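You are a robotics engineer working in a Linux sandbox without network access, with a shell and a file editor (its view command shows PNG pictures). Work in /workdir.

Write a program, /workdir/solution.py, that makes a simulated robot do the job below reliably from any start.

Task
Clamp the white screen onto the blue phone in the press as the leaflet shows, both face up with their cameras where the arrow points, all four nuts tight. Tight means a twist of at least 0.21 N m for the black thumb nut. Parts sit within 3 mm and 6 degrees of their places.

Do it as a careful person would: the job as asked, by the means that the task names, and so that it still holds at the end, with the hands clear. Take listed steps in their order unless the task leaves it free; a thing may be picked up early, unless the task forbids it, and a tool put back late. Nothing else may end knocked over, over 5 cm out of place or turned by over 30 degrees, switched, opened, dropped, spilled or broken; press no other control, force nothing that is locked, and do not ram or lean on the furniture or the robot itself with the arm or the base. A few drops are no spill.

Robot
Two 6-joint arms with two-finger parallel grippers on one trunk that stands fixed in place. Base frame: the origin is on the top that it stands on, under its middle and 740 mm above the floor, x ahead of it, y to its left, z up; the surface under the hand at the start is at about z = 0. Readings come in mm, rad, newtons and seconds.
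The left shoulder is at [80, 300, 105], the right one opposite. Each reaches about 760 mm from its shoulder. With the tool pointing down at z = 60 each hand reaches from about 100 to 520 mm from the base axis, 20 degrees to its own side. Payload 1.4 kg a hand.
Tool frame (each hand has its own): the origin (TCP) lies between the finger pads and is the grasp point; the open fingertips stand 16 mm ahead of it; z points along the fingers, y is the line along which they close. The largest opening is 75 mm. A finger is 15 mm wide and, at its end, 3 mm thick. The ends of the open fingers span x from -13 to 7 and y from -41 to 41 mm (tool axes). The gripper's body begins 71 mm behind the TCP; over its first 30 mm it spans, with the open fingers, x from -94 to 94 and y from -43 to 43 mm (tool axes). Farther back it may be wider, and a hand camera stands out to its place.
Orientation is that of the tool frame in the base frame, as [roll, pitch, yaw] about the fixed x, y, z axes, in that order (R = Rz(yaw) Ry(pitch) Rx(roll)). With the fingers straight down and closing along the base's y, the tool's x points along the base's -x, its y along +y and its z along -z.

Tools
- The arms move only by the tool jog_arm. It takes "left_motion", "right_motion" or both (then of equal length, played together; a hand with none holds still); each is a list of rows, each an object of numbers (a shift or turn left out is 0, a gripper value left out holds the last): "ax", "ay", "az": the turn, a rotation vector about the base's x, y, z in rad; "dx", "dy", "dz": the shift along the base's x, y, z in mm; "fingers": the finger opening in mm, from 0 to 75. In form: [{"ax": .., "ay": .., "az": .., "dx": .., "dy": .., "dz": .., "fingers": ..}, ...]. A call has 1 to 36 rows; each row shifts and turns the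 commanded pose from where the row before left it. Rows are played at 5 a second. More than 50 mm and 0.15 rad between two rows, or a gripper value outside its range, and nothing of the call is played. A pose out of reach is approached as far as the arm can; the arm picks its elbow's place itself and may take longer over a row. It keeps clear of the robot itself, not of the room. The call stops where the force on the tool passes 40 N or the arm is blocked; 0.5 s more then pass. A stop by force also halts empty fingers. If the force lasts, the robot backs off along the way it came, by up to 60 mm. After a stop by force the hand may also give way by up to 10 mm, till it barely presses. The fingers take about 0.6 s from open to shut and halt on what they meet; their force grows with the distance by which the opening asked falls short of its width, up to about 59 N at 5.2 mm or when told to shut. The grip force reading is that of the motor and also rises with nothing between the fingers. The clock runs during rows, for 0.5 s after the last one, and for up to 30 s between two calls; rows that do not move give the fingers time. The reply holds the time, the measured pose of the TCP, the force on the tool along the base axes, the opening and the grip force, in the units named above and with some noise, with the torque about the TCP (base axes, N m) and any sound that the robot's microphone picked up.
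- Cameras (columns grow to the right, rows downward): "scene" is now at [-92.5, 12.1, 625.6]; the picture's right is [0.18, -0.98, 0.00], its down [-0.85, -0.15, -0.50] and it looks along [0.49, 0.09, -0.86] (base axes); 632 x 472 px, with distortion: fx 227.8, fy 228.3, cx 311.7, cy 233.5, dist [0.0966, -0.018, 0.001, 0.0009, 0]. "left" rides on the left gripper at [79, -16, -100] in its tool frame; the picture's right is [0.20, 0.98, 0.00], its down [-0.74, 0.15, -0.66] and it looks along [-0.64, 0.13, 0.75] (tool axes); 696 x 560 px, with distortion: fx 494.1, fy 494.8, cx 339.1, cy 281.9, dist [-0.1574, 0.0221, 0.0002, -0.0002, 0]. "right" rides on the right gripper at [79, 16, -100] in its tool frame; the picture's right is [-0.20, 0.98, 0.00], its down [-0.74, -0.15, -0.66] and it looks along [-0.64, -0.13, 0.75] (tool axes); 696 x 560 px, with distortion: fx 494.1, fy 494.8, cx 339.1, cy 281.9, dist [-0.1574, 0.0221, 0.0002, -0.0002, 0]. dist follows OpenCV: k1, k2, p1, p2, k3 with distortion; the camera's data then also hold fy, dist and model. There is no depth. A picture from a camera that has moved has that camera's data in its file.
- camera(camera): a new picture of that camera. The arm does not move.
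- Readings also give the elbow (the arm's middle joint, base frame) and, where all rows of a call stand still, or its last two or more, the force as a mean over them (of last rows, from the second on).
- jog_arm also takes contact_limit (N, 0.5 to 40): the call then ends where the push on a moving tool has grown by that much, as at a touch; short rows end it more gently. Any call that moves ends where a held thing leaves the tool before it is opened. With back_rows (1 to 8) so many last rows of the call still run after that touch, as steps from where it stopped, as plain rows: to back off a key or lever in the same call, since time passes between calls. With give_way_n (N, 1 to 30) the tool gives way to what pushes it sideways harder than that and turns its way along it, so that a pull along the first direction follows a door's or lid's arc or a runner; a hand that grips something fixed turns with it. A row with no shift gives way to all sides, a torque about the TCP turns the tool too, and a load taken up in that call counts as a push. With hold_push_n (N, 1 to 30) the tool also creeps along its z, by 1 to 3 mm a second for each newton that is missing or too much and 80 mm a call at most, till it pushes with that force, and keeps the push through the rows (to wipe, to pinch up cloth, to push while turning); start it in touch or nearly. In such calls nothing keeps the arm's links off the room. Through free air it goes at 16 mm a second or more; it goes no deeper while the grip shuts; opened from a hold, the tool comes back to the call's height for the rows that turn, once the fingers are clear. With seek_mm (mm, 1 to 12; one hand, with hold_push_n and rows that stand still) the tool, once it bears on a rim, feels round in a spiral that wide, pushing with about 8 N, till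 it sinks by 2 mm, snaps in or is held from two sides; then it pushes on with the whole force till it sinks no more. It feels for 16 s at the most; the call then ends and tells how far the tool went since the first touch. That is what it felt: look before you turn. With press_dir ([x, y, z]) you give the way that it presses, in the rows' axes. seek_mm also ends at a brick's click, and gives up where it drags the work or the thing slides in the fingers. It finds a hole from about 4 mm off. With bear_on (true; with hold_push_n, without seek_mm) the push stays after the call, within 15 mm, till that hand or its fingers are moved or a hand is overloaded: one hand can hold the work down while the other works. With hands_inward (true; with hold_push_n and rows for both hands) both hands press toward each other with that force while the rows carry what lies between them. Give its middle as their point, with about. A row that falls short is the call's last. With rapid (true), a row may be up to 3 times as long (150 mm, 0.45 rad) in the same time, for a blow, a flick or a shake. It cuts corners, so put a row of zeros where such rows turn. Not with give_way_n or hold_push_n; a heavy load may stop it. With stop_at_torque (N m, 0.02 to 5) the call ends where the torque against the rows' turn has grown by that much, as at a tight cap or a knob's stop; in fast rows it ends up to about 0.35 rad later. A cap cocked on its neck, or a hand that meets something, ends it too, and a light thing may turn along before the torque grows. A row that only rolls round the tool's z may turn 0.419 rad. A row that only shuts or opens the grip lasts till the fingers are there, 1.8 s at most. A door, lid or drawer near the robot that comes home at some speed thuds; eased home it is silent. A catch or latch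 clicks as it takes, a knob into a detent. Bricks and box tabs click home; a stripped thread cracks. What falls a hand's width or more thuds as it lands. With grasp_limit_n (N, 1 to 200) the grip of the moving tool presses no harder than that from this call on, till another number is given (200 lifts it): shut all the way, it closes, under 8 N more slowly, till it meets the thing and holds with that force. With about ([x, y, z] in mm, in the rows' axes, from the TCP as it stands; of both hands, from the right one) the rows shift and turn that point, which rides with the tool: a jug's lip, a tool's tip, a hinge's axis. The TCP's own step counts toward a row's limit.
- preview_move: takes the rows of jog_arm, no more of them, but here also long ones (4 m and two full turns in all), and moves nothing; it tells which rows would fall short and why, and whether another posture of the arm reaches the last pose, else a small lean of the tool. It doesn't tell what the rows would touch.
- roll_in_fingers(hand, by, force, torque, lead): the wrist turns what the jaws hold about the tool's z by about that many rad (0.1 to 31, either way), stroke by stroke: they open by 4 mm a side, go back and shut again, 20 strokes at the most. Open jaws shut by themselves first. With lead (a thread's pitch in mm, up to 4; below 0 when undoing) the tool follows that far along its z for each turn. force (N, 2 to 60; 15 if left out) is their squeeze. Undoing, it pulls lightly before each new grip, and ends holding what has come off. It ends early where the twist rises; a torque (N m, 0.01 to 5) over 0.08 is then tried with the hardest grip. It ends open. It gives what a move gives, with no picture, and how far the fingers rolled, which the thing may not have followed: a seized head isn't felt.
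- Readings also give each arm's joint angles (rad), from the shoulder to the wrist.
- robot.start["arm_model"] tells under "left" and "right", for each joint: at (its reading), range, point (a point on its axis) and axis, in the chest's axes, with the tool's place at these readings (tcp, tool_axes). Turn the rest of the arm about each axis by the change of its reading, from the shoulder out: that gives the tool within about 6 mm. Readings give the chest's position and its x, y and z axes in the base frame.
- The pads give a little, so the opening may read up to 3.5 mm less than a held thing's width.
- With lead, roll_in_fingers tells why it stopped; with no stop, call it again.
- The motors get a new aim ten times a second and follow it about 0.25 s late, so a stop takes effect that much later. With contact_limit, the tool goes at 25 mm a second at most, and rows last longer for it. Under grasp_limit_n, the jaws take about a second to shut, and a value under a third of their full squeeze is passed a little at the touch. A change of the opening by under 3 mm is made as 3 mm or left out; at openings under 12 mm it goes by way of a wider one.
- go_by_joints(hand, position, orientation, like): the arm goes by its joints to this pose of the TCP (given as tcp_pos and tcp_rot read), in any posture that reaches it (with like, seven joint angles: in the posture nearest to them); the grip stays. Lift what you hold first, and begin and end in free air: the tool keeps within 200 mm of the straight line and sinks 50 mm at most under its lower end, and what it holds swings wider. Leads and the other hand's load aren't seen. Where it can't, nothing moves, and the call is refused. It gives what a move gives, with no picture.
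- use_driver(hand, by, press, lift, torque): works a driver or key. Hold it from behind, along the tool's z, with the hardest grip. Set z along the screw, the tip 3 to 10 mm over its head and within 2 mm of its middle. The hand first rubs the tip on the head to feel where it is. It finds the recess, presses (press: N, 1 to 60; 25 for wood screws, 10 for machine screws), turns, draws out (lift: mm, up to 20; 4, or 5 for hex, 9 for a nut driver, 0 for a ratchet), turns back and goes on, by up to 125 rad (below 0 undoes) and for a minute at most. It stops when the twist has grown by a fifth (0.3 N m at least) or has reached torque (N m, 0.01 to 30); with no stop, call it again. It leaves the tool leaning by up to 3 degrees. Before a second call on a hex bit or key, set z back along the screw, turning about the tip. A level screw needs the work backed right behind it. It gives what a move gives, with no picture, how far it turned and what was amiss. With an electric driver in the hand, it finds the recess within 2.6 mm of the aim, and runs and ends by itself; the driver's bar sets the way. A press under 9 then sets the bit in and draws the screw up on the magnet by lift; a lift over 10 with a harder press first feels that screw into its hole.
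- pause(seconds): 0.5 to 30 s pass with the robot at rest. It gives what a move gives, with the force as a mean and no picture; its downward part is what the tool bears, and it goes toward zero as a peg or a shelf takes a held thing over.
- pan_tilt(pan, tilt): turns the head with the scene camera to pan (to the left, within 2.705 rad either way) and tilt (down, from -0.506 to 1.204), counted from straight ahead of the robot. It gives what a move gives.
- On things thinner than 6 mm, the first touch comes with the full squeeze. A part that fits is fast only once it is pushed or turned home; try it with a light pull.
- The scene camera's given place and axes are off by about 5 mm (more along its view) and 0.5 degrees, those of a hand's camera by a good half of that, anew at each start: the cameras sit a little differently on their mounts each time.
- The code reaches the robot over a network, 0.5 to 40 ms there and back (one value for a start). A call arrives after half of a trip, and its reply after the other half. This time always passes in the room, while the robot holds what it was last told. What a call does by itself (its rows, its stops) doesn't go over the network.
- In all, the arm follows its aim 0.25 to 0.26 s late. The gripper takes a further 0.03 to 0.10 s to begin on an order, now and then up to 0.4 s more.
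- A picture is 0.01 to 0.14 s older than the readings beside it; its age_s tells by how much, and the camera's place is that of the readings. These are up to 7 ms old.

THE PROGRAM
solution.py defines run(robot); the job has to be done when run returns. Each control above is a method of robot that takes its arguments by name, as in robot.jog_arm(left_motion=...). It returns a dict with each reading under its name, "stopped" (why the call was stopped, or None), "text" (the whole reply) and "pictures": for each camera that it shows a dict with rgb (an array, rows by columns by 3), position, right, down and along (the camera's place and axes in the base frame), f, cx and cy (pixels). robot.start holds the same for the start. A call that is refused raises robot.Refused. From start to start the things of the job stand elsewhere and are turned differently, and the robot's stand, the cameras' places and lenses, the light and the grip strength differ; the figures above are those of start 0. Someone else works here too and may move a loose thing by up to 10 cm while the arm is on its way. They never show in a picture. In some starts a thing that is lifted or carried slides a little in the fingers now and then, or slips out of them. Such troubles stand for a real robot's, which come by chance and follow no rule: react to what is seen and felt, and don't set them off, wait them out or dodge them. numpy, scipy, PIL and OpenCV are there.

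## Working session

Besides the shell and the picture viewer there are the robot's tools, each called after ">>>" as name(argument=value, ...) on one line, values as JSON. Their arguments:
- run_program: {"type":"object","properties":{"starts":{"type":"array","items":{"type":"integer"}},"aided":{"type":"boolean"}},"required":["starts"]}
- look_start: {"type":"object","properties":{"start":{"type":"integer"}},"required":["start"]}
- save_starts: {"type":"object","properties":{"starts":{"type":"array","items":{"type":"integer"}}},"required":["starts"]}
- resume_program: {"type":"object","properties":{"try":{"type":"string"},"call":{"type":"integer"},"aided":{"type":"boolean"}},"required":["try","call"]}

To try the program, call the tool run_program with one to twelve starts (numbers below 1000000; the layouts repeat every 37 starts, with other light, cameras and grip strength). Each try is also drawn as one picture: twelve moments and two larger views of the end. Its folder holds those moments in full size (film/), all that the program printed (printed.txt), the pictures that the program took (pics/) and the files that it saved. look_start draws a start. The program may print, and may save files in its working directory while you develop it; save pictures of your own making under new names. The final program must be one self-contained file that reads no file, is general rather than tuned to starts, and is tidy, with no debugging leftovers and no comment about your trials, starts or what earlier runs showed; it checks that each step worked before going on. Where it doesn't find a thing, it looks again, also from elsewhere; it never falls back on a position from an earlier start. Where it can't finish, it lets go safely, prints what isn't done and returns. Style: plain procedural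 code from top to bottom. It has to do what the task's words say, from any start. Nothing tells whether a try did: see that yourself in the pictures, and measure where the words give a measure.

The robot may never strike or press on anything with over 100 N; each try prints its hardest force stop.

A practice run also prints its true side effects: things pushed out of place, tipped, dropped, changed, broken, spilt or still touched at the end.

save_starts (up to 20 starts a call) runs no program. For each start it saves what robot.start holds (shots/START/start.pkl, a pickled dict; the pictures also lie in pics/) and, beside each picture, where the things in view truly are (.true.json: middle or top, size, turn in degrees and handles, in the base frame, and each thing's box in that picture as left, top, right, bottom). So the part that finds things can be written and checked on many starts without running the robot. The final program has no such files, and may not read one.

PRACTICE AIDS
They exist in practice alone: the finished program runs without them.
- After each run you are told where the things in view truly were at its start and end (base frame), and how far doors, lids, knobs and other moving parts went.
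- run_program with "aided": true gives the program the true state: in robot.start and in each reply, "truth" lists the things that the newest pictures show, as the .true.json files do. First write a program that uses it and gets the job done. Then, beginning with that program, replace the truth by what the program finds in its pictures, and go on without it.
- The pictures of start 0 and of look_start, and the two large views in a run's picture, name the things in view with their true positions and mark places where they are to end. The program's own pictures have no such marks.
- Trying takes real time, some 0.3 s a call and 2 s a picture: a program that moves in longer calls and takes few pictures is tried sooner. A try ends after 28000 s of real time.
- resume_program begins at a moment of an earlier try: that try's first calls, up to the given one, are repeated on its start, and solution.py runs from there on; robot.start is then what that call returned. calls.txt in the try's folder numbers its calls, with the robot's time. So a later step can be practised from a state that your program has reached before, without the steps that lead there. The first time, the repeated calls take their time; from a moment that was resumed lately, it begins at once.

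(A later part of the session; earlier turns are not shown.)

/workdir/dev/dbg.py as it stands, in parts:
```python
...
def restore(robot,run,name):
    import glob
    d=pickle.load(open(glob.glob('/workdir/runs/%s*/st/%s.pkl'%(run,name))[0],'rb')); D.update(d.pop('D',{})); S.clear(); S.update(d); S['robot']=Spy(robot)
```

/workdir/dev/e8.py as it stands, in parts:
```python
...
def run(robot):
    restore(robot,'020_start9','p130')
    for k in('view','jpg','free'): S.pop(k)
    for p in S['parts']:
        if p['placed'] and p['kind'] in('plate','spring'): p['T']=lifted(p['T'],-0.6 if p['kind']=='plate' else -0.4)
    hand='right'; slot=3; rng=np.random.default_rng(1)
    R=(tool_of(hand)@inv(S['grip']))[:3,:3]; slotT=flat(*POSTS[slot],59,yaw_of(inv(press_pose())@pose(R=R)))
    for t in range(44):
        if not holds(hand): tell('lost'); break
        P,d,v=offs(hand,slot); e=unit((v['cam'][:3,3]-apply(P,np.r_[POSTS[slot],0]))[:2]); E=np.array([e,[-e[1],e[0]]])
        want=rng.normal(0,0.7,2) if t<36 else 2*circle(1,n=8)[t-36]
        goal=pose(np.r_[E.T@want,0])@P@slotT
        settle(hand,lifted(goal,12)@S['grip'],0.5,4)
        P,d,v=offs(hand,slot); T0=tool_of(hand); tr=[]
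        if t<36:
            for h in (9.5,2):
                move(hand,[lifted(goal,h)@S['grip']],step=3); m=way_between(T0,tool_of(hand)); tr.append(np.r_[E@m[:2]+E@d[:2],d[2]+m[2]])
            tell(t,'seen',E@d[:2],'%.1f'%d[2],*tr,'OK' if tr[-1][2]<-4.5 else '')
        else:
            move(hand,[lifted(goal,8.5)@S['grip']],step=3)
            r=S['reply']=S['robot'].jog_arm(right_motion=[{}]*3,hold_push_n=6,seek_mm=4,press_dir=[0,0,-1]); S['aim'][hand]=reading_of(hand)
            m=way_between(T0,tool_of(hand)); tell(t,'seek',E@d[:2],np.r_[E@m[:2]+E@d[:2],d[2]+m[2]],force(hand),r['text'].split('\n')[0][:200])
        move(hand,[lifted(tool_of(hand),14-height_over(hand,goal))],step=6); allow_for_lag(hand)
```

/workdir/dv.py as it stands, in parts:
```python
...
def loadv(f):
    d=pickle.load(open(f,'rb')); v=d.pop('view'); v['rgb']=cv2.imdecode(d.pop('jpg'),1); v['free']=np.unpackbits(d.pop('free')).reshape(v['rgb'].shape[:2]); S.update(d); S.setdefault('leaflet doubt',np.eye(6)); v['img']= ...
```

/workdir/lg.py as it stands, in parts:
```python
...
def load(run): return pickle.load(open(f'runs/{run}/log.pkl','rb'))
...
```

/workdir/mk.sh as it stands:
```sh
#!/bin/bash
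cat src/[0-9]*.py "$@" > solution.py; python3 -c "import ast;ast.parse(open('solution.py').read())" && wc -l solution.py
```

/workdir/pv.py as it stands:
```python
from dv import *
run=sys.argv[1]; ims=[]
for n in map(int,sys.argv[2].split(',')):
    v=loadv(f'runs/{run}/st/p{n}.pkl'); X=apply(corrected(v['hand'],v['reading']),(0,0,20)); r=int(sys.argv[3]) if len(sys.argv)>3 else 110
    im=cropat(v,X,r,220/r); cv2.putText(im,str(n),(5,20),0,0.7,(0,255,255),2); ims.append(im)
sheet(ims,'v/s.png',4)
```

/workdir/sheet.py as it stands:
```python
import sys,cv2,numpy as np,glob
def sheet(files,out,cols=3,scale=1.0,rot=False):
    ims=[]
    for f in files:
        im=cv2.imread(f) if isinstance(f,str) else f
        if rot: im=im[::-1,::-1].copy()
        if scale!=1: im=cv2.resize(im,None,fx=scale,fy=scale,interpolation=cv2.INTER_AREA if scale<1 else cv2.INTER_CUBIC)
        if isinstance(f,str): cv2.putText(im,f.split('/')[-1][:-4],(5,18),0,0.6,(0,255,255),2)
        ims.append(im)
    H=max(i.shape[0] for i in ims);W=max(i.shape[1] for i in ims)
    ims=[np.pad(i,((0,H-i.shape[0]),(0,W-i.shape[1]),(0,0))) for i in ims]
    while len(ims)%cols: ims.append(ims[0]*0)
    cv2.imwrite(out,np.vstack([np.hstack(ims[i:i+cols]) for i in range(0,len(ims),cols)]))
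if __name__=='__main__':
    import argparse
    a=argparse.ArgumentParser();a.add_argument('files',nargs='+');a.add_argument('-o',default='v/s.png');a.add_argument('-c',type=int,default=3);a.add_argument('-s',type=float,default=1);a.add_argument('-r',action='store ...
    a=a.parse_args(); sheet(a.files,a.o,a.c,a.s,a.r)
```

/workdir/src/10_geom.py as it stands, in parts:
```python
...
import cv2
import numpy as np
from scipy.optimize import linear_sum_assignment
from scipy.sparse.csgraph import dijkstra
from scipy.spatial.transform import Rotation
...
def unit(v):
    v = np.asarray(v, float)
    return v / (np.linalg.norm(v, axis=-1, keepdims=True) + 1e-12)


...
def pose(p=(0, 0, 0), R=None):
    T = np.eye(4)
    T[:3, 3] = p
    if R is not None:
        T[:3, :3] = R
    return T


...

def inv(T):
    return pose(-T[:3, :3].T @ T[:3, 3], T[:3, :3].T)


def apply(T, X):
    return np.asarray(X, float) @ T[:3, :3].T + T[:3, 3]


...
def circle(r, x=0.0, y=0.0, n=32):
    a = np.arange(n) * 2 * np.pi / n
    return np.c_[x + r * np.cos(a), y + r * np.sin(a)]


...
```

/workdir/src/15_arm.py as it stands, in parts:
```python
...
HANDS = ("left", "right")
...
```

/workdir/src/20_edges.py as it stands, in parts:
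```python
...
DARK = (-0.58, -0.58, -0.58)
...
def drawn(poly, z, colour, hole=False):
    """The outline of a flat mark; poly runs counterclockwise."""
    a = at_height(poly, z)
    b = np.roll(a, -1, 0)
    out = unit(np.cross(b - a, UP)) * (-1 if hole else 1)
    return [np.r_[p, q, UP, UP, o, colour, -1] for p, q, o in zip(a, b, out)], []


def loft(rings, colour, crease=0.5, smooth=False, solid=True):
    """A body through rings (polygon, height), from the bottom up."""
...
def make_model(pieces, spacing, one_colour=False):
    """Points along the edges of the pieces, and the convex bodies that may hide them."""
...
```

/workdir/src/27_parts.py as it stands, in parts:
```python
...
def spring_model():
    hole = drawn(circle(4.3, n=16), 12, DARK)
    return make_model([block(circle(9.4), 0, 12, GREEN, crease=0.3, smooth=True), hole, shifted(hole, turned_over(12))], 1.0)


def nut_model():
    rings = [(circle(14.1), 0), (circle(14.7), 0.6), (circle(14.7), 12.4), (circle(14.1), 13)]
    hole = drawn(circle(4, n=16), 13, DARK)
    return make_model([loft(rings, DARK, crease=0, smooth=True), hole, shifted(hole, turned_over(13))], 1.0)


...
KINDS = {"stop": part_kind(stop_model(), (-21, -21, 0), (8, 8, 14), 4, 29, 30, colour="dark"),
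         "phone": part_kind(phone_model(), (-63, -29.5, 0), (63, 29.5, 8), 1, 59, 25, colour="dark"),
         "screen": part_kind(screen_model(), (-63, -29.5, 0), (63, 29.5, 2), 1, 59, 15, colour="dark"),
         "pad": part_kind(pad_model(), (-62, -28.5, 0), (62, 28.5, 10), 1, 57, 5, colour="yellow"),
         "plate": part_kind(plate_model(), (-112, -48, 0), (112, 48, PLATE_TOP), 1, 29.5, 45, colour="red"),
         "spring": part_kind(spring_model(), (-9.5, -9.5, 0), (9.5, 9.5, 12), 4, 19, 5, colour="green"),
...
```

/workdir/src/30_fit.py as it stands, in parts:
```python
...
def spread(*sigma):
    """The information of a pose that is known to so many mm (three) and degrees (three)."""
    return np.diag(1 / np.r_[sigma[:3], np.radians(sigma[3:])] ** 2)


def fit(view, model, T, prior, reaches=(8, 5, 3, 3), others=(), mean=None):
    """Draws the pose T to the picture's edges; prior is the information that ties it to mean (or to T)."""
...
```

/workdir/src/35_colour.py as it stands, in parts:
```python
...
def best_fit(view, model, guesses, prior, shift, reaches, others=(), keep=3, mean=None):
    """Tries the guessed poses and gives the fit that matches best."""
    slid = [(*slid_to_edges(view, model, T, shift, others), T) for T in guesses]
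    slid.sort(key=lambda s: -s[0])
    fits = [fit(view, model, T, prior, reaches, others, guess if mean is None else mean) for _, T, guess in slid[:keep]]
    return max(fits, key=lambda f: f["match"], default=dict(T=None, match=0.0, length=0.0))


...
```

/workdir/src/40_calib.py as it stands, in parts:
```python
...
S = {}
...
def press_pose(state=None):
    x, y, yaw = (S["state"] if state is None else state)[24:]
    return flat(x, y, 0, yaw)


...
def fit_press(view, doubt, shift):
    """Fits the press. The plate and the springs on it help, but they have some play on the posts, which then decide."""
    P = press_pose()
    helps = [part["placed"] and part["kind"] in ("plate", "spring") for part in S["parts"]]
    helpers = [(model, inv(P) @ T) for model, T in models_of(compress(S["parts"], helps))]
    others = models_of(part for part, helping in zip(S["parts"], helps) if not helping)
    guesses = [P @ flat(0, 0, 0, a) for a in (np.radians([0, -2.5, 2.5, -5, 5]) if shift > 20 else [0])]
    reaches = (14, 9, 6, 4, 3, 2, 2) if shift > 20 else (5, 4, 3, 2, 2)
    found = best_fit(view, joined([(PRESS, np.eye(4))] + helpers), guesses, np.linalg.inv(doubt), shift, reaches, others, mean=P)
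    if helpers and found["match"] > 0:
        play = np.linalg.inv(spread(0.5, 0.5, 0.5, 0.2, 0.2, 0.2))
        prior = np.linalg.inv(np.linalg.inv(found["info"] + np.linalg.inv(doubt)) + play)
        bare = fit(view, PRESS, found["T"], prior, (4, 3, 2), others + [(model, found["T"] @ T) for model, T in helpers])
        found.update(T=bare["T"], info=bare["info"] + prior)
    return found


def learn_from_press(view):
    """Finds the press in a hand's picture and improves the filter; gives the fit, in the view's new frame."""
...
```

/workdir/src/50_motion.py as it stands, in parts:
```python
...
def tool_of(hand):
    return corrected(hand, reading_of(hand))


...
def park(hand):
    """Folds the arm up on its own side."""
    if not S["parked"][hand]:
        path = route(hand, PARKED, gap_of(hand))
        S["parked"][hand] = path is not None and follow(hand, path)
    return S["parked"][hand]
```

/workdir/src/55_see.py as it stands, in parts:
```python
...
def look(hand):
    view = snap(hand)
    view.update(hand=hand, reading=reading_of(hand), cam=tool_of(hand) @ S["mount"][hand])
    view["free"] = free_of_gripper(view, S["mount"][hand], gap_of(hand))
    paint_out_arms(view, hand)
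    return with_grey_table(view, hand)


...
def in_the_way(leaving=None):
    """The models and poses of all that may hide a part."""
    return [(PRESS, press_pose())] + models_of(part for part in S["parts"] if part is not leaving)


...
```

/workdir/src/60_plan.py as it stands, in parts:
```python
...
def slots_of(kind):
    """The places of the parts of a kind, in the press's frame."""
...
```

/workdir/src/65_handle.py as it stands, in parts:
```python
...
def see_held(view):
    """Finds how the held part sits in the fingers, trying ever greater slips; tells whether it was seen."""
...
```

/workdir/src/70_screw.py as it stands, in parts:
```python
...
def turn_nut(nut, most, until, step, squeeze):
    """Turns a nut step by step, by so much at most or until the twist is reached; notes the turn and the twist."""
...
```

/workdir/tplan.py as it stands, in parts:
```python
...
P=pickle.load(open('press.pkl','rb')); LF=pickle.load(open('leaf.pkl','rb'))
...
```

>>> resume_program(try="020_start9", call=433)

```text
start 9: the program ran to its end; ended at 1081 s after 390 calls; force stops 0; side effects: pr nut1 is still touched; picture: runs/021_start9/film.png
truly, at the start (base frame, mm): corner stop middle [229.0, 378.0, 7.0], turned -46.0 degrees; corner stop middle [163.0, 24.0, 7.0], turned 176.0 degrees; corner stop middle [243.0, 108.0, 7.0], turned 14.0 degrees; corner stop middle [195.0, 198.0, 7.0], turned 32.0 degrees; blue phone body middle [459.0, 149.0, 14.0], turned -104.0 degrees; white screen middle [419.0, -46.0, 9.0], turned -87.0 degrees; yellow foam pad middle [347.0, 171.0, 5.0], turned 96.0 degrees; red press plate middle [442.0, -383.0, 17.0], turned -14.0 degrees; rubber spring middle [191.0, -506.0, 6.0], turned 81.0 degrees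; rubber spring middle [307.0, -282.0, 6.0], turned -175.0 degrees; rubber spring middle [200.0, -154.0, 6.0], turned 151.0 degrees; rubber spring middle [244.0, -310.0, 6.0], turned -71.0 degrees; black thumb nut middle [369.0, -498.0, 7.0], turned -86.0 degrees; black thumb nut middle [250.0, -44.0, 7.0], turned -47.0 degrees; leaflet middle [618.0, -32.0, 133.0], turned -90.0 degrees
truly, at the end (base frame, mm): corner stop middle [294.0, -13.0, 22.0], turned 88.0 degrees; corner stop middle [294.0, -142.0, 22.0], turned 180.0 degrees; blue phone body middle [324.0, -77.0, 19.0], turned -90.0 degrees; yellow foam pad middle [324.0, -80.0, 30.0], turned 89.0 degrees; red press plate middle [325.0, -78.0, 51.0], turned 90.0 degrees; rubber spring middle [290.0, 20.0, 46.0], turned 128.0 degrees; rubber spring middle [360.0, -176.0, 46.0], turned -84.0 degrees; rubber spring middle [290.0, -176.0, 46.0], turned -85.0 degrees; rubber spring middle [359.0, 20.0, 46.0], turned -106.0 degrees; black thumb nut middle [360.0, -176.0, 66.0], turned 18.0 degrees; black thumb nut middle [363.0, 24.0, 95.0], turned 91.0 degrees; black thumb nut middle [250.0, -44.0, 7.0], turned -47.0 degrees; black thumb nut middle [290.0, -175.0, 66.0], turned -139.0 degrees; leaflet middle [618.0, -32.0, 133.0], turned -90.0 degrees
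.3  0.4 -1.6] 
7 seen [0.6 1.3] 2.3 [0.1 1.6 0.9] [-0.5  1.4 -2.1] 
8 seen [1.  1.3] 2.3 [1.3 1.3 0.3] [ 1.8  0.9 -1.5] 
9 seen [-1.9 -0.4] 3.9 [-0.3 -0.2  0.1] [-0.7  0.1 -2.2] 
10 seen [-0.5 -0.8] 3.4 [ 1.3 -0.5  0.1] [ 1.4  0.1 -1.4] 
11 seen [1.7 1.2] 2.8 [1.7 1.1 0. ] [ 1.8  1.  -1.5] 
12 seen [-2.6 -0.6] 3.4 [-2.5 -0.4  0.5] [-2.3 -0.5 -1.1] 
13 seen [1.9 0.6] 1.2 [ 1.8 -0.1 -8.4] [  1.9   0.3 -13.6] OK
14 seen [-11.2  -1.1] -17.8 [-12.9  -1.1 -18.5] [-18.4   0.2 -29.4] OK
15 seen [-11.4   3.3] -14.9 [-11.5   3.7 -17.2] [-13.5   2.8 -22.8] OK
16 seen [-14.4   2.4] -17.2 [-13.9   1.9 -19.1] [-13.9   1.5 -25.6] OK
17 seen [-9.3  2. ] -17.7 [-11.6   1.9 -20.2] [-12.3   1.8 -25.5] OK
18 seen [-8.4  1.7] -17.6 [ -8.6   1.7 -17.8] [ -8.8   1.5 -23.1] OK
19 seen [-7.5  1. ] -16.5 [ -8.2   1.  -19. ] [ -8.6   0.9 -23.1] OK
20 seen [-8.7  1.1] -17.8 [ -7.7   1.6 -20.6] [ -7.9   1.3 -23.5] OK
21 seen [-8.6  1.5] -16.1 [ -7.8   1.6 -18. ] [ -8.6   1.9 -23.1] OK
22 seen [-6.8  2.5] -20.5 [ -6.8   2.4 -20.4] [ -7.7   2.8 -24.1] OK
23 seen [-7.5  3.5] -17.1 [ -8.3   2.7 -18.5] [ -8.6   2.3 -24.6] OK
24 seen [-7.3  3.2] -17.2 [ -6.    3.  -19.5] [ -6.6   2.8 -23.9] OK
25 seen [-8.3  2.1] -16.7 [ -6.3   1.9 -18.9] [ -6.3   1.6 -24. ] OK
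26 seen [-6.8  1.6] -15.6 [ -6.9   1.3 -18.9] [ -7.2   1.3 -24.5] OK
27 seen [-6.4  1.1] -16.5 [ -6.4   1.  -18.1] [ -7.8   1.7 -23.7] OK
28 seen [-7.2  2. ] -16.9 [ -6.1   2.1 -20.1] [ -6.6   2.1 -24.2] OK
29 seen [-8.5  2.7] -15.1 [ -8.8   3.  -17.8] [ -9.    2.8 -23.5] OK
30 seen [-7.   3.3] -17.4 [ -6.9   3.2 -18.9] [ -7.5   3.1 -24.3] OK
31 seen [-8.6  2.3] -16.9 [ -7.4   2.2 -19.6] [ -7.4   2.3 -25.3] OK
32 seen [-7.5  2.2] -16.9 [ -7.5   1.8 -18. ] [ -8.    1.4 -24.5] OK
33 seen [-7.1  1.4] -17.5 [ -7.9   1.2 -18.7] [ -8.2   1.5 -24.5] OK
34 seen [-10.    2.3] -15.8 [ -8.2   2.4 -19.7] [ -7.7   2.6 -24.2] OK
35 seen [-6.8  3.2] -17.1 [ -7.3   3.7 -19. ] [ -7.3   3.4 -23.6] OK
36 seek [-6.3  3.1] [ -5.6   1.5 -26.6] [-0.4 -1.2  8.3] clock: 902.3
37 seek [-5.6  1.1] [ -5.5  -1.1 -26.4] [ 2.1  1.2 10.3] clock: 927.1
38 seek [-6.9  2.6] [ -6.9  -0.2 -26.7] [-2.4 -2.9  6.5] clock: 952.1
39 seek [-8.4  1.5] [ -8.7  -0.6 -27.5] [ 1.7 -0.9  7.8] clock: 977.1
40 seek [-9.5  0.2] [ -9.2  -3.4 -26.4] [-1.9 -4.2  4.3] clock: 1002.1
41 seek [-8.3 -1.8] [-18.8  -1.  -47.1] [-0.6  0.4  1.9] clock: 1027.5
42 seek [-7.6  3.3] [ -7.9   2.9 -27.4] [1.5 0.5 7.6] clock: 1053.7
43 seek [-6.3 -0.2] [ -6.2  -1.1 -26.5] [-1.3 -2.   6.3] clock: 1078.8
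```

```bash
cd /workdir; head -8 runs/021_start9/printed.txt; grep -E "p(2[5-9]|30)\]" runs/021_start9/log.txt | cut -c1-140; python pv.py 021_start9 26,27,28,29 150
```

```text
0 seen [ 0.8 -0. ] 3.6 [0.6 0.  1.3] [ 1.1 -0.1 -1.8] 
1 seen [1.1 0.1] 1.7 [ 1.1 -0.4  1.3] [ 0.8 -0.9 -1.7] 
2 seen [ 0.9 -0.3] 3.0 [ 1.8  0.1 -0. ] [ 1.9  0.  -1.5] 
3 seen [ 0.2 -0.8] 3.4 [ 0.8 -0.4  1. ] [ 1.3 -0.6 -1.7] 
4 seen [0.3 0.2] 3.5 [1.  0.2 1.3] [ 0.5  0.3 -1.9] 
5 seen [-0.2  0.7] 3.2 [1.  1.2 0.4] [ 1.3  1.5 -1.5] 
6 seen [-0.8  0.6] 3.5 [0.5 0.8 0.2] [ 0.3  0.4 -1.6] 
7 seen [0.6 1.3] 2.3 [0.1 1.6 0.9] [-0.5  1.4 -2.1] 
[103 p25]  refit nut 0.83 273 d [-0.1 -0.   0.1  0.1 -0.2  0. ]
[103 p25] press right 0.89 809 (325.5 -78.0 0.0 y-90.0 t0.0)
[107 p25]   settle True [-0.3  0.3 -0.6  0.  -0.1  0.3] F [-1.1 -1.8 -0.6]
[108 p26]  refit nut 0.92 299 d [-0.1  0.1  0.   0.5  0.   0.1]
[108 p26] press right 0.92 787 (325.5 -78.0 0.0 y-90.0 t0.0)
[109 p26]   mv 1 miss [-0.   0.  -0.5  0.   0.   0.1] F [ 1.3 -0.1  2.4]
[110 p26]   mv 1 miss [-0.3 -0.1  5.4  0.5 -0.4  0.1] F [ 1.3  0.9 14.2]
[110 p26] 12 seen [-2.6 -0.6] 3.4 [-2.5 -0.4  0.5] [-2.3 -0.5 -1.1] 
[111 p26]   mv 1 miss [ 0.   0.6 -0.3 -0.1  0.2  0.1] F [ 2.8  2.3 -0.4]
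[112 p27]  refit nut 0.89 288 d [-1.   0.2  0.5  0.9  0.2  0.2]
[112 p27] press right 0.91 779 (325.5 -78.0 0.0 y-90.0 t0.0)
[116 p27]   settle True [ 1.5 -0.7 -7.4  0.1 -0.4  0.3] F [-1.1 -2.  -1.1]
[117 p28]  refit nut 0.70 220 d [-2.1  0.3  0.9 -0.   0.9 -0.1]
[117 p28]  refit nut 0.76 241 d [-2.5  0.4  1.1  0.   1.4 -0.1]
[117 p28] press right 0.90 815 (325.5 -78.0 0.0 y-90.0 t0.0)
[118 p28]   mv 1 miss [ -0.5  -1.3 -10.5   0.8  -1.2   1.7] F [-5.5 -6.  20.8]
[119 p28]   mv 1 miss [-0.5 -1.6 -8.2  0.8 -1.2  1.7] F [-4.3 -4.2 27.3]
[119 p28] 13 seen [1.9 0.6] 1.2 [ 1.8 -0.1 -8.4] [  1.9   0.3 -13.6] OK
[120 p28]   mv 1 miss [ 1.1  1.2 -0.6  0.5 -0.4  0.1] F [-1.6 -2.7 -1.5]
[121 p29]  refit nut 0.44 138 d [0.5 0.3 2.2 0.5 0.8 0.1]
[121 p29]  refit nut 0.42 129 d [ 0.3  0.6  2.3 -0.1  3.3 -0.1]
[121 p29]  refit nut 0.38 119 d [-3.8  0.4  4.7 -0.6  2.6 -0.3]
[121 p29] press right 0.87 876 (325.5 -78.0 0.0 y-90.0 t0.0)
[125 p29]   settle True [  7.9   4.8 -24.9   1.2  -2.2   1.7] F [-4.6 -2.8 12.2]
[126 p30]  refit nut 0.03 3 d [0.2 0.2 1.3 0.  0.1 0. ]
[126 p30]  refit nut 0.07 7 d [ 1.3  0.3  0.8 -0.  -0.5  0. ]
[126 p30]  refit nut 0.53 141 d [  5.    0.6  12.5   0.4 -32.8   1.1]
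[126 p30] press right 0.67 741 (325.5 -78.0 0.0 y-90.0 t0.0)
[127 p30]   mv 1 miss [  9.3   6.1 -22.9   1.8  -2.7   1.8] F [-2.8  0.  13.5]
[128 p30]   mv 1 miss [ 14.5   8.4 -26.2   2.   -3.4   1.7] F [-0.9 -0.4  4.9]
[128 p30] 14 seen [-11.2  -1.1] -17.8 [-12.9  -1.1 -18.5] [-18.4   0.2 -29.4] OK
[129 p30]   mv 1 miss [ 4.   1.  -9.7 -0.3 -0.1 -0.2] F [-2.6 -1.8 -2.5]
```

View /workdir/v/s.png

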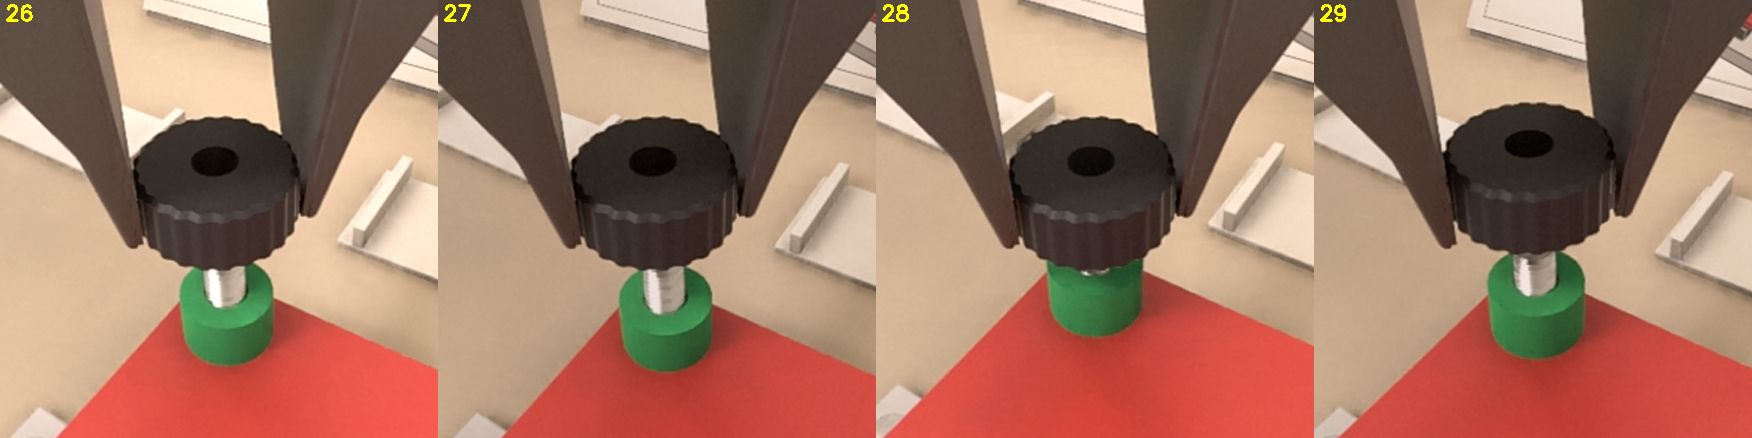

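```bash
cd /workdir; python - <<'E'
import pickle,numpy as np
for n in (10,20,25,27,28):
    g=pickle.load(open(f'runs/021_start9/st/p{n}.pkl','rb'))['grip'][:3,:3]; print(n,abs(g@g.T-np.eye(3)).max())
p='src/10_geom.py'; s=open(p).read()
s=s.replace('''def inv(T):
    return pose(-T[:3, :3].T @ T[:3, 3], T[:3, :3].T)


''','').replace('import numpy as np\n','import numpy as np\nfrom numpy.linalg import inv\n')
open(p,'w').write(s)
E
sed -i 's/np\.linalg\.inv(/inv(/g' src/*.py; sed -i 's/rng.normal(0,0.7,2)/rng.normal((-0.7,0),0.7,2)/; s/^            tell(t,.seen./            say(t,"seen"/' dev/e8.py; ./mk.sh dev/dbg.py dev/e8.py
```

```text
10 2.3907853474725016e-10
20 1.412342164064384e-05
25 0.0034258701637148725
27 0.030407152403727933
28 0.08847715869237704
2126 solution.py
```

>>> resume_program(try="020_start9", call=433)

```text
start 9: the program ran to its end; ended at 1017 s after 366 calls; force stops 0; side effects: pr nut1 is still touched; picture: runs/022_start9/film.png
truly, at the start (base frame, mm): corner stop middle [229.0, 378.0, 7.0], turned -46.0 degrees; corner stop middle [163.0, 24.0, 7.0], turned 176.0 degrees; corner stop middle [243.0, 108.0, 7.0], turned 14.0 degrees; corner stop middle [195.0, 198.0, 7.0], turned 32.0 degrees; blue phone body middle [459.0, 149.0, 14.0], turned -104.0 degrees; white screen middle [419.0, -46.0, 9.0], turned -87.0 degrees; yellow foam pad middle [347.0, 171.0, 5.0], turned 96.0 degrees; red press plate middle [442.0, -383.0, 17.0], turned -14.0 degrees; rubber spring middle [191.0, -506.0, 6.0], turned 81.0 degrees; rubber spring middle [307.0, -282.0, 6.0], turned -175.0 degrees; rubber spring middle [200.0, -154.0, 6.0], turned 151.0 degrees; rubber spring middle [244.0, -310.0, 6.0], turned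 -71.0 degrees; black thumb nut middle [369.0, -498.0, 7.0], turned -86.0 degrees; black thumb nut middle [250.0, -44.0, 7.0], turned -47.0 degrees; leaflet middle [618.0, -32.0, 133.0], turned -90.0 degrees
truly, at the end (base frame, mm): corner stop middle [294.0, -13.0, 22.0], turned 89.0 degrees; corner stop middle [294.0, -141.0, 22.0], turned -177.0 degrees; red press plate middle [324.0, -78.0, 51.0], turned 90.0 degrees; rubber spring middle [290.0, 20.0, 46.0], turned 126.0 degrees; rubber spring middle [360.0, -175.0, 46.0], turned -84.0 degrees; rubber spring middle [290.0, -176.0, 46.0], turned -86.0 degrees; rubber spring middle [360.0, 20.0, 46.0], turned -113.0 degrees; black thumb nut middle [360.0, -176.0, 66.0], turned 18.0 degrees; black thumb nut middle [351.0, 21.0, 75.0], turned -162.0 degrees; black thumb nut middle [250.0, -44.0, 7.0], turned -47.0 degrees; black thumb nut middle [290.0, -175.0, 66.0], turned -139.0 degrees; leaflet middle [618.0, -32.0, 133.0], turned -90.0 degrees
36 seek [2.8 0.7] [ 2.4 -0.3 -1.6] [-1.3 -2.4  8.1] clock: 850.9
37 seek [ 2.8 -0.9] [ 3.9 -2.9 -1.5] [2.8 1.6 9.2] clock: 874.1
38 seek [ 1.4 -0.8] [ 3.  -3.7 -2. ] [-0.2 -0.7  9.7] clock: 897.1
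39 seek [ 0.3 -0.3] [ -0.7  -1.9 -13.9] [-0.3 -0.4  8.2] clock: 921.7
40 seek [-0.5 -1.9] [-0.4 -3.3 -1.8] [ 2.5  1.8 11.8] clock: 945.3
41 seek [-1.3 -4.1] [ 1.3 -6.2 -2.1] [-2.5 -4.2  8.1] clock: 968.9
42 seek [ 0.2 -4.7] [ 1.8 -7.4 -1.6] [-2.  -4.2  5.9] clock: 992.3
43 seek [ 2.2 -5.1] [ 4.5 -7.  -1.9] [ 1.  -1.  10.8] clock: 1016.0
```

```bash
cd /workdir; grep -E " seen " runs/022_start9/log.txt | cut -d']' -f2- 
```

```text
 0 seen [ 0.  -0.1] 3.1 [0.  0.5 0.5] [-0.6  0.5 -7. ] OK
 1 seen [-0.2  0.8] 2.8 [-0.8  2.1  2.1] [-1.6  1.5 -6.2] OK
 2 seen [1.4 1.3] 2.6 [0.4 1.2 0.9] [ 1.   1.  -1.6] 
 3 seen [-1.   0.5] 2.9 [ 0.3  0.1 -0.1] [ 0.5  0.1 -1.8] 
 4 seen [-0.4  0.9] 3.8 [-0.8  0.9  2.5] [-1.3  1.  -5.8] OK
 5 seen [0.2 0.8] 2.3 [ 0.9  0.2 -0.2] [ 1.  -0.  -1.8] 
 6 seen [-1.7  0. ] 3.1 [-0.6  0.6  0.5] [-1.   0.3 -6.7] OK
 7 seen [0.2 0.4] 2.6 [ 0.6 -0.1  0.1] [-0.2 -0.5 -6.9] OK
 8 seen [-0.1 -0.8] 2.8 [ 0.3 -1.5  0.2] [-0.6 -0.7 -7.3] OK
 9 seen [-0.4 -0.4] 2.0 [-0.1 -0.6 -0. ] [-0.8 -0.3 -7.1] OK
 10 seen [-0.  -1.3] 2.5 [-0.5 -0.4  0.8] [-0.6 -0.7 -6.5] OK
 11 seen [1.1 0.9] 3.6 [0.1 0.9 2.6] [-0.3  1.2 -3.6] 
 12 seen [-2.8  0.2] 2.6 [-2.1  0.  -0.1] [-1.9 -0.4 -7.4] OK
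 13 seen [ 0.1 -0.2] 2.5 [-0.1 -0.7  1.4] [-0.3 -0.5 -3.5] 
 14 seen [-0.3 -0.5] 3.1 [-0.4 -0.5  2. ] [-0.7 -0.7 -4.8] OK
 15 seen [1.3 0. ] 3.4 [ 1.5 -0.7  2.5] [ 1.7 -0.8 -1.4] 
 16 seen [ 0.8 -0.5] 1.2 [ 0.2  0.  -0.1] [-1.1  0.5 -7.4] OK
 17 seen [1.4 1.3] 2.2 [1.1 1.3 0. ] [ 1.2  0.7 -1.6] 
 18 seen [-1.5 -0.6] 4.5 [-1.2 -0.6  2.8] [-1.2  0.  -4.5] OK
 19 seen [-0.9 -0.3] 4.0 [ 0.7 -0.1  1.8] [ 0.6  0.4 -1.5] 
 20 seen [-1.2 -0.3] 2.1 [-1.1 -0.5 -0.2] [-1.1 -0.2 -8.1] OK
 21 seen [-1.1 -0.1] 2.6 [-0.2 -0.1  0.1] [-0.7 -0.1 -7.7] OK
 22 seen [-0.3  0.1] 2.9 [-0.6  0.3  1.6] [-0.4 -0.2 -4.8] OK
 23 seen [0.2 0.1] 3.5 [ 0.2 -0.2  1.8] [-0.6 -0.6 -6.8] OK
 24 seen [1.  0.4] 1.6 [0.5 1.1 0.6] [-0.8  0.8 -7.4] OK
 25 seen [-0.  -0.2] 3.1 [ 0.3 -0.2  1.2] [-0.4 -0.3 -5.9] OK
 26 seen [-0.9 -0.6] 3.9 [-0.3 -0.8 -0.4] [-1.1 -0.  -8. ] OK
 27 seen [-0.4 -0. ] 2.8 [0.2 0.7 0.8] [-0.2  0.  -1.8] 
 28 seen [0.8 0.2] 3.4 [ 0.3 -0.3  2. ] [-0.7 -0.7 -6.4] OK
 29 seen [-0.6 -0.3] 2.5 [-0.9 -1.6  0. ] [-1.2 -1.  -7. ] OK
 30 seen [ 0.1 -0.6] 1.9 [ 0.4 -0.8  0.2] [-0.3 -0.4 -5.1] OK
 31 seen [-0.5 -0.7] 1.8 [-1.1 -0.7  0.6] [-0.9 -0.2 -6.6] OK
 32 seen [-0.9 -0.5] 2.7 [-0.1 -0.2  1. ] [-0.6  0.1 -4.8] OK
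 33 seen [0.7 0.5] 2.7 [1.9 1.1 0. ] [ 2.1  1.1 -1.6] 
 34 seen [-2.9  0.3] 3.4 [-2.6  0.7  0.9] [-1.9  0.8 -6.2] OK
 35 seen [0.4 1.8] 1.9 [1.4 1.3 0.1] [ 1.5  1.4 -1.3] 
```

```bash
cd /workdir; cat > t43.py <<'E'
from dv import *
import re
def nutm(r,h=13,hole=4):
    rings = [(circle(r-.6), 0), (circle(r), 0.6), (circle(r), h-.6), (circle(r-.6), h)]
    ho = drawn(circle(hole, n=16), h, DARK)
    return make_model([loft(rings, DARK, crease=0, smooth=True), ho], 1.0)
variants={'nut':{'14.7':nutm(14.7),'14.5':nutm(14.5),'14.5h13.5':nutm(14.5,13.5),'14.5h12.5':nutm(14.5,12.5),'14.5 3.6':nutm(14.5,13,3.6)}}
out={}
for run in sys.argv[1:]:
  for f in sorted(glob.glob(f'runs/{run}/st/p*.pkl'),key=lambda f:int(re.findall(r'p(\d+)\.',f)[0]) if re.findall(r'p(\d+)\.',f) else 0):
    if not re.findall(r'/p\d+\.',f): continue
    v=loadv(f); near=[p for p in S['parts'] if p['placed'] and p['kind'] in('nut','spring','stop') and np.linalg.norm(p['T'][:3,3]-apply(tool_of(v['hand']),(0,0,16)))<45]
    if S['held'] or not near: continue
    for p in S['parts']:
        if p['placed'] and p['kind'] in('plate','spring'): p['T'][2,3]=33.4 if p['kind']=='plate' else 39.6
    r=learn_from_press(v)
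    if r is None: continue
    p=max(near,key=lambda p:p['T'][2,3]); P=r['T']; nom=P@slots_of(p['kind'])[p['slot']]
    for name,m in variants.get(p['kind'],{'':KINDS[p['kind']]['model']}).items():
        T=P@inv(press_pose())@p['T']
        g=best_fit(v,m,[T],spread(3,3,3,.5,.5,.1 if p['kind']!='stop' else 2),10,(5,4,3,2,2),in_the_way(p))
        if g['match']<.6: continue
        d=g['T'][:3,3]-nom[:3,3]; e=unit((v['cam'][:3,3]-nom[:3,3])[:2])
        out.setdefault((p['kind'],name),{}).setdefault((run,v['hand']),[]).append([d[:2]@e,d[:2]@[-e[1],e[0]],d[2],g['match']])
for k,x in out.items():
    print(k)
    for kk,a in x.items(): print('   ',kk,len(a),np.median(a,0).round(2),np.std(a,0).round(2))
E
python t43.py 020_start5 020_start9 016_start6 017_start0 019_start5
```

```text
('spring', '')
    ('020_start5', 'right') 1 [ 0.84 -0.19  1.3   0.83] [0. 0. 0. 0.]
    ('020_start5', 'left') 2 [ 0.21  0.47 -0.11  0.8 ] [0.16 0.21 0.05 0.01]
    ('020_start9', 'right') 4 [0.9  0.14 0.52 0.84] [0.51 0.32 0.12 0.02]
    ('016_start6', 'left') 3 [ 0.06 -0.07  0.48  0.78] [0.53 0.19 0.66 0.03]
    ('019_start5', 'right') 2 [ 0.61 -0.06  1.25  0.83] [0.59 0.33 0.88 0.02]
('nut', '14.7')
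    ('020_start5', 'left') 36 [-0.23  0.02 -7.23  0.74] [0.27 0.23 3.29 0.08]
    ('020_start9', 'right') 15 [-0.57 -0.12 -6.32  0.76] [0.49 0.11 3.67 0.07]
    ('020_start9', 'left') 13 [-0.73 -0.11 -6.93  0.81] [0.42 0.48 2.93 0.08]
    ('016_start6', 'right') 22 [-0.6  -0.09 -8.64  0.79] [0.47 0.23 3.24 0.08]
    ('016_start6', 'left') 20 [-0.3  -0.14 -6.9   0.69] [0.39 0.11 2.75 0.06]
('nut', '14.5')
    ('020_start5', 'left') 33 [ 0.58  0.04 -5.8   0.74] [0.31 0.23 3.42 0.08]
    ('020_start9', 'right') 14 [ 0.35 -0.14 -5.07  0.73] [0.49 0.11 3.7  0.09]
    ('020_start9', 'left') 13 [ 0.26 -0.11 -5.89  0.75] [0.4  0.48 2.97 0.07]
    ('016_start6', 'right') 22 [ 0.3  -0.08 -7.59  0.75] [0.49 0.23 3.3  0.08]
    ('016_start6', 'left') 16 [ 0.44 -0.11 -5.38  0.7 ] [0.39 0.1  2.94 0.05]
('nut', '14.5h13.5')
    ('020_start5', 'left') 29 [-0.06  0.07 -6.85  0.7 ] [0.47 0.25 3.61 0.06]
    ('020_start9', 'right') 12 [-0.04 -0.06 -5.85  0.71] [0.52 0.14 3.59 0.07]
    ('020_start9', 'left') 13 [-0.49 -0.12 -7.01  0.72] [0.33 0.49 2.97 0.06]
    ('016_start6', 'right') 22 [-0.33 -0.06 -8.61  0.69] [0.4  0.23 3.3  0.06]
    ('016_start6', 'left') 14 [ 0.2  -0.13 -6.31  0.68] [0.6  0.1  3.02 0.05]
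('nut', '14.5h12.5')
    ('020_start5', 'left') 36 [ 1.11  0.02 -5.04  0.75] [0.36 0.23 3.33 0.07]
    ('020_start9', 'right') 15 [ 0.85 -0.1  -4.21  0.77] [0.51 0.1  3.75 0.08]
    ('020_start9', 'left') 13 [ 0.92 -0.12 -4.69  0.78] [0.52 0.47 2.97 0.07]
    ('016_start6', 'right') 22 [ 0.97 -0.09 -6.35  0.81] [0.66 0.23 3.29 0.08]
    ('016_start6', 'left') 17 [ 0.85 -0.13 -4.81  0.71] [0.38 0.12 2.89 0.05]
('nut', '14.5 3.6')
    ('020_start5', 'left') 34 [ 0.55  0.03 -5.96  0.76] [0.31 0.23 3.38 0.06]
    ('020_start9', 'right') 15 [ 0.26 -0.13 -5.42  0.75] [0.48 0.11 3.72 0.06]
    ('020_start9', 'left') 13 [ 0.27 -0.1  -5.9   0.78] [0.4  0.48 2.96 0.06]
    ('016_start6', 'right') 22 [ 0.31 -0.09 -7.59  0.77] [0.49 0.23 3.29 0.05]
    ('016_start6', 'left') 18 [ 0.39 -0.13 -5.83  0.72] [0.4  0.1  2.92 0.05]
```

```bash
cd /workdir; cat > t44.py <<'E'
from dv import *
import re
def nutm(r,h,c,hole):
    rings = [(circle(r-c), 0), (circle(r), c), (circle(r), h-c), (circle(r-c), h)]
    return make_model([loft(rings, DARK, crease=0, smooth=True), drawn(circle(hole, n=16), h, DARK)], 1.0)
V={k:nutm(*k) for k in [(14.7,13,.6,4),(14.6,13,.6,4),(14.7,12.5,.6,4),(14.7,13,1,4),(14.7,13,1.4,4),(14.7,13,1,4.4),(14.7,13,1,4.7),(14.6,13,1,4.4),(14.7,12.5,.6,4.4),(14.8,13,1.4,4.4)]}
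out={k:{} for k in V}
for run,ns in (('022_start9',range(2,70,6)),('020_start5',list(range(117,183,2))),('020_start9',list(range(110,123))+list(range(152,182,2)))):
  for n in ns:
    v=loadv(f'runs/{run}/st/p{n}.pkl')
    if S['held']:
        g0=S['grip']; ref=None
        for k,m in V.items():
            KINDS['nut']['model']=m; S['grip']=g0; see_held(v); see_held(v); T=S['held']['T']; ref=T if ref is None else ref
            e=unit((v['cam'][:3,3]-T[:3,3])[:2]); d=(T-ref)[:3,3]
            out[k].setdefault('held'+run[:3],[]).append([d[:2]@e,d[2],fit(v,m,T,spread(*[.01]*6),(2,),in_the_way(S['held']))['match']])
        continue
    near=[p for p in S['parts'] if p['placed'] and p['kind']=='nut' and np.linalg.norm(p['T'][:3,3]-apply(tool_of(v['hand']),(0,0,16)))<45]
    for p in S['parts']:
        if p['placed'] and p['kind'] in('plate','spring'): p['T'][2,3]=33.4 if p['kind']=='plate' else 39.6
    r=near and learn_from_press(v)
    if not r: continue
    p=near[0]; P=r['T']; nom=P@slots_of('nut')[p['slot']]
    for k,m in V.items():
        g=best_fit(v,m,[P@inv(press_pose())@p['T']],spread(3,3,3,.5,.5,.1),10,(5,4,3,2,2),in_the_way(p))
        d=g['T'][:3,3]-nom[:3,3]; e=unit((v['cam'][:3,3]-nom[:3,3])[:2])
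        out[k].setdefault('free',[]).append([d[:2]@e,d[2],g['match']])
for k,x in out.items(): print(k,*[(kk,np.median(a,0).round(2).tolist()) for kk,a in x.items()])
E
python t44.py
```

```text
(14.7, 13, 0.6, 4) ('held022', [0.0, 0.0, 0.91]) ('held020', [0.0, 0.0, 0.85]) ('free', [-0.47, -6.54, 0.77])
(14.6, 13, 0.6, 4) ('held022', [0.46, 0.39, 0.91]) ('held020', [0.46, 0.48, 0.85]) ('free', [-0.05, -5.89, 0.76])
(14.7, 12.5, 0.6, 4) ('held022', [1.14, 1.28, 0.9]) ('held020', [0.88, 1.27, 0.87]) ('free', [0.02, -5.47, 0.77])
(14.7, 13, 1, 4) ('held022', [1.15, 1.05, 0.95]) ('held020', [0.9, 1.1, 0.9]) ('free', [0.33, -5.4, 0.77])
(14.7, 13, 1.4, 4) ('held022', [2.35, 2.18, 0.98]) ('held020', [1.92, 2.25, 0.94]) ('free', [0.81, -4.49, 0.78])
(14.7, 13, 1, 4.4) ('held022', [1.65, 1.41, 0.96]) ('held020', [1.44, 1.47, 0.95]) ('free', [0.28, -5.39, 0.75])
(14.7, 13, 1, 4.7) ('held022', [2.3, 1.95, 0.92]) ('held020', [2.0, 1.93, 0.87]) ('free', [0.22, -5.39, 0.73])
(14.6, 13, 1, 4.4) ('held022', [2.13, 1.79, 0.96]) ('held020', [1.78, 1.85, 0.94]) ('free', [0.72, -4.74, 0.75])
(14.7, 12.5, 0.6, 4.4) ('held022', [1.91, 1.9, 0.97]) ('held020', [1.56, 1.83, 0.94]) ('free', [0.04, -5.44, 0.75])
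(14.8, 13, 1.4, 4.4) ('held022', [2.41, 2.11, 0.99]) ('held020', [1.93, 2.1, 0.94]) ('free', [0.33, -5.19, 0.76])
```

```bash
cd /workdir; sed -i 's/rings = \[(circle(14.1), 0), (circle(14.7), 0.6), (circle(14.7), 12.4), (circle(14.1), 13)\]/rings = [(circle(13.65), 0), (circle(14.75), 1.1), (circle(14.75), 11.9), (circle(13.65), 13)]/; s/hole = drawn(circle(4, n=16), 13, DARK)/hole = drawn(circle(4.1, n=16), 13, DARK)/; s/block(circle(9.4), 0, 12, GREEN/block(circle(9.47), 0, 12, GREEN/' src/27_parts.py; for s in 5 9; do awk '/STANCE/{c++; if(c>4) printf "\n%s %s: ",$4,$5} c>4&&/ turn /{printf "%s/%s ",$4,$5}' runs/020_start$s/log.txt; done; echo; awk '/STANCE/{c++} c==11||c==15' runs/020_start5/log.txt | cut -c1-130
```

```text
0 left: 4.60/0.06 3.71/-0.03 6.43/-0.00 5.55/0.11 4.67/0.08 3.78/-0.07 6.44/0.07 5.55/0.04 4.66/0.14 3.78/0.15 6.44/0.07 5.56/0.04 4.68/0.10 3.84/0.51 
2 left: 5.08/0.12 4.21/0.15 6.98/0.19 6.11/0.26 
1 left: 4.55/0.10 3.66/0.01 6.43/0.07 5.54/0.06 4.65/0.05 3.76/0.09 6.44/0.04 5.56/0.04 4.67/0.10 3.78/0.10 6.44/0.06 5.55/0.03 4.69/0.15 3.84/0.52 
3 left: 5.13/0.04 4.25/0.04 7.09/0.09 6.22/0.25 
0 left: 5.10/0.47 
2 left: 5.56/0.30 5.16/0.34 4.76/0.45 
1 left: 5.08/0.89 
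3 left: 5.59/0.06 5.17/0.11 4.76/0.31 4.36/0.54 
0 left: 5.10/0.47 
2 left: 5.54/0.25 5.14/0.39 
1 left: 5.09/0.97 
3 left: 5.61/0.34 5.22/0.51 
0 right: 5.72/0.06 4.82/0.09 7.61/0.05 6.72/0.01 5.83/0.04 4.94/0.07 7.61/0.03 6.72/0.07 5.83/0.05 4.93/0.08 7.61/0.03 6.72/0.02 5.84/0.09 4.97/0.31 
2 left: 4.55/0.10 3.66/0.04 6.45/0.17 5.59/0.21 
1 right: 5.86/0.05 4.96/0.02 7.74/0.01 6.85/0.08 5.97/0.00 5.08/-0.04 7.75/0.03 6.86/0.08 5.96/0.07 5.06/0.06 7.74/0.08 6.85/0.03 5.97/0.08 5.10/0.26 
3 left: 4.60/0.05 3.71/0.11 6.44/0.13 5.57/0.26 
0 right: 6.22/0.42 
2 left: 5.03/0.27 4.64/0.50 
1 right: 6.35/0.42 
3 left: 5.07/0.04 4.64/0.22 4.24/0.60 
[692 p170] STANCE 1 left 0.0 3.8
[694 p170]   settle True [0.2 0.9 0.6 0.2 0.  0.1] F [ 0.1 -0.9  2. ]
[695 p171] press left 0.95 296 (325.9 123.1 0.0 y-90.1 t0.0)
[695 p171]  refit nut 0.66 250 d [-0.3 -0.  -0.5  0.2 -0.1  0. ]
[697 p171]   settle True [ 0.2  0.6  1.2  0.2 -0.   0. ] F [-1.6  1.5  1.1]
[698 p171]   turn 5.08 0.89 [-0.9 -2.5  0.7 -0.6 -0.8  5.7] [0.  3.8 0.4] 28.5
[701 p172] press left 0.91 327 (325.8 123.1 0.0 y-90.1 t0.0)
[701 p172]  refit nut 0.70 279 d [ 1.   0.5  0.5 -0.   0.4  0. ]
[702 p172] NUT 1 (12, 0.38, 0.45, 200) turned 0.4 twist 0.89 z 50.9
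[733 p178] STANCE 1 left 0.0 3.8
[736 p178]   settle True [-0.1  0.8  0.   0.  -0.1  0.1] F [ 0.4 -1.1  0.9]
[737 p179] press left 0.92 289 (325.9 123.1 0.0 y-90.1 t0.0)
[737 p179]  refit nut 0.66 251 d [-0.5 -0.6 -0.3  0.2 -0.2  0. ]
[739 p179]   settle True [ 0.2  0.1  1.4 -0.1 -0.2  0.1] F [0.7 0.7 1.7]
[740 p179]   turn 5.09 0.97 [-1.2 -3.   0.5 -0.4 -0.4  6.1] [ 4.1 -2.5  3.8] 28.2
[743 p180] press left 0.90 323 (325.9 123.1 0.0 y-90.1 t0.0)
[743 p180]  refit nut 0.67 271 d [ 0.3  0.6  0.2  0.   0.1 -0. ]
[744 p180] NUT 1 (12, 0.38, 0.45, 200) turned 0.3 twist 0.97 z 50.7
```

```bash
cd /workdir; cat > dev/e9.py <<'E'
def plate_seen(hand):
    v=look(hand); p=[p for p in S['parts'] if p['kind']=='plate'][0]
def run(robot):
    restore(robot,'020_start9','nut')
    nuts={p['slot']:p for p in S['parts'] if p['kind']=='nut'}
    turn_nut(nuts[0],27.6,0.3,4,20)
    turn_nut(nuts[0],25,0.5,0.6,50)
    turn_nut(nuts[3],27.6,0.3,4,20)
    turn_nut(nuts[3],25,0.5,0.6,50)
    turn_nut(nuts[1],27.6,0.3,4,20)
    turn_nut(nuts[1],25,0.5,0.6,50)
    turn_nut(nuts[2],20,0.3,4,20)
    turn_nut(nuts[2],25,0.5,0.6,50)
    for h in HANDS: park(h)
E
./mk.sh dev/dbg.py dev/e9.py; grep KIND runs/020_start9/log.txt | tail -1
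cat > tw.sh <<'E'
awk '/STANCE/{printf "\n%s %s: ",$4,$5} / turn /{printf "%s ",$5} / NUT /{printf " => %s %s",$(NF-4),$NF}' runs/$1/log.txt; echo
E
chmod +x tw.sh
```

```text
2114 solution.py
[574 p157] KIND nut True 342
```

>>> resume_program(try="020_start9", call=574)

```text
start 9: the program ran to its end; ended at 1385 s after 309 calls; force stops 0; side effects: none; picture: runs/023_start9/film.png
truly, at the start (base frame, mm): corner stop middle [229.0, 378.0, 7.0], turned -46.0 degrees; corner stop middle [163.0, 24.0, 7.0], turned 176.0 degrees; corner stop middle [243.0, 108.0, 7.0], turned 14.0 degrees; corner stop middle [195.0, 198.0, 7.0], turned 32.0 degrees; blue phone body middle [459.0, 149.0, 14.0], turned -104.0 degrees; white screen middle [419.0, -46.0, 9.0], turned -87.0 degrees; yellow foam pad middle [347.0, 171.0, 5.0], turned 96.0 degrees; red press plate middle [442.0, -383.0, 17.0], turned -14.0 degrees; rubber spring middle [191.0, -506.0, 6.0], turned 81.0 degrees; rubber spring middle [307.0, -282.0, 6.0], turned -175.0 degrees; rubber spring middle [200.0, -154.0, 6.0], turned 151.0 degrees; rubber spring middle [244.0, -310.0, 6.0], turned -71.0 degrees; black thumb nut middle [369.0, -498.0, 7.0], turned -86.0 degrees; black thumb nut middle [250.0, -44.0, 7.0], turned -47.0 degrees; leaflet middle [618.0, -32.0, 133.0], turned -90.0 degrees
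truly, at the end (base frame, mm): corner stop middle [294.0, -13.0, 22.0], turned 90.0 degrees; corner stop middle [294.0, -141.0, 22.0], turned -177.0 degrees; red press plate middle [325.0, -79.0, 57.0], turned 90.0 degrees; rubber spring middle [290.0, 20.0, 60.0], turned -142.0 degrees; rubber spring middle [290.0, -175.0, 43.0], turned -86.0 degrees; black thumb nut middle [360.0, -176.0, 57.0], turned -134.0 degrees; black thumb nut middle [360.0, 20.0, 73.0], turned 46.0 degrees; black thumb nut middle [290.0, 16.0, 74.0], turned 93.0 degrees; black thumb nut middle [290.0, -176.0, 57.0], turned -130.0 degrees; leaflet middle [618.0, -32.0, 133.0], turned -90.0 degrees
```

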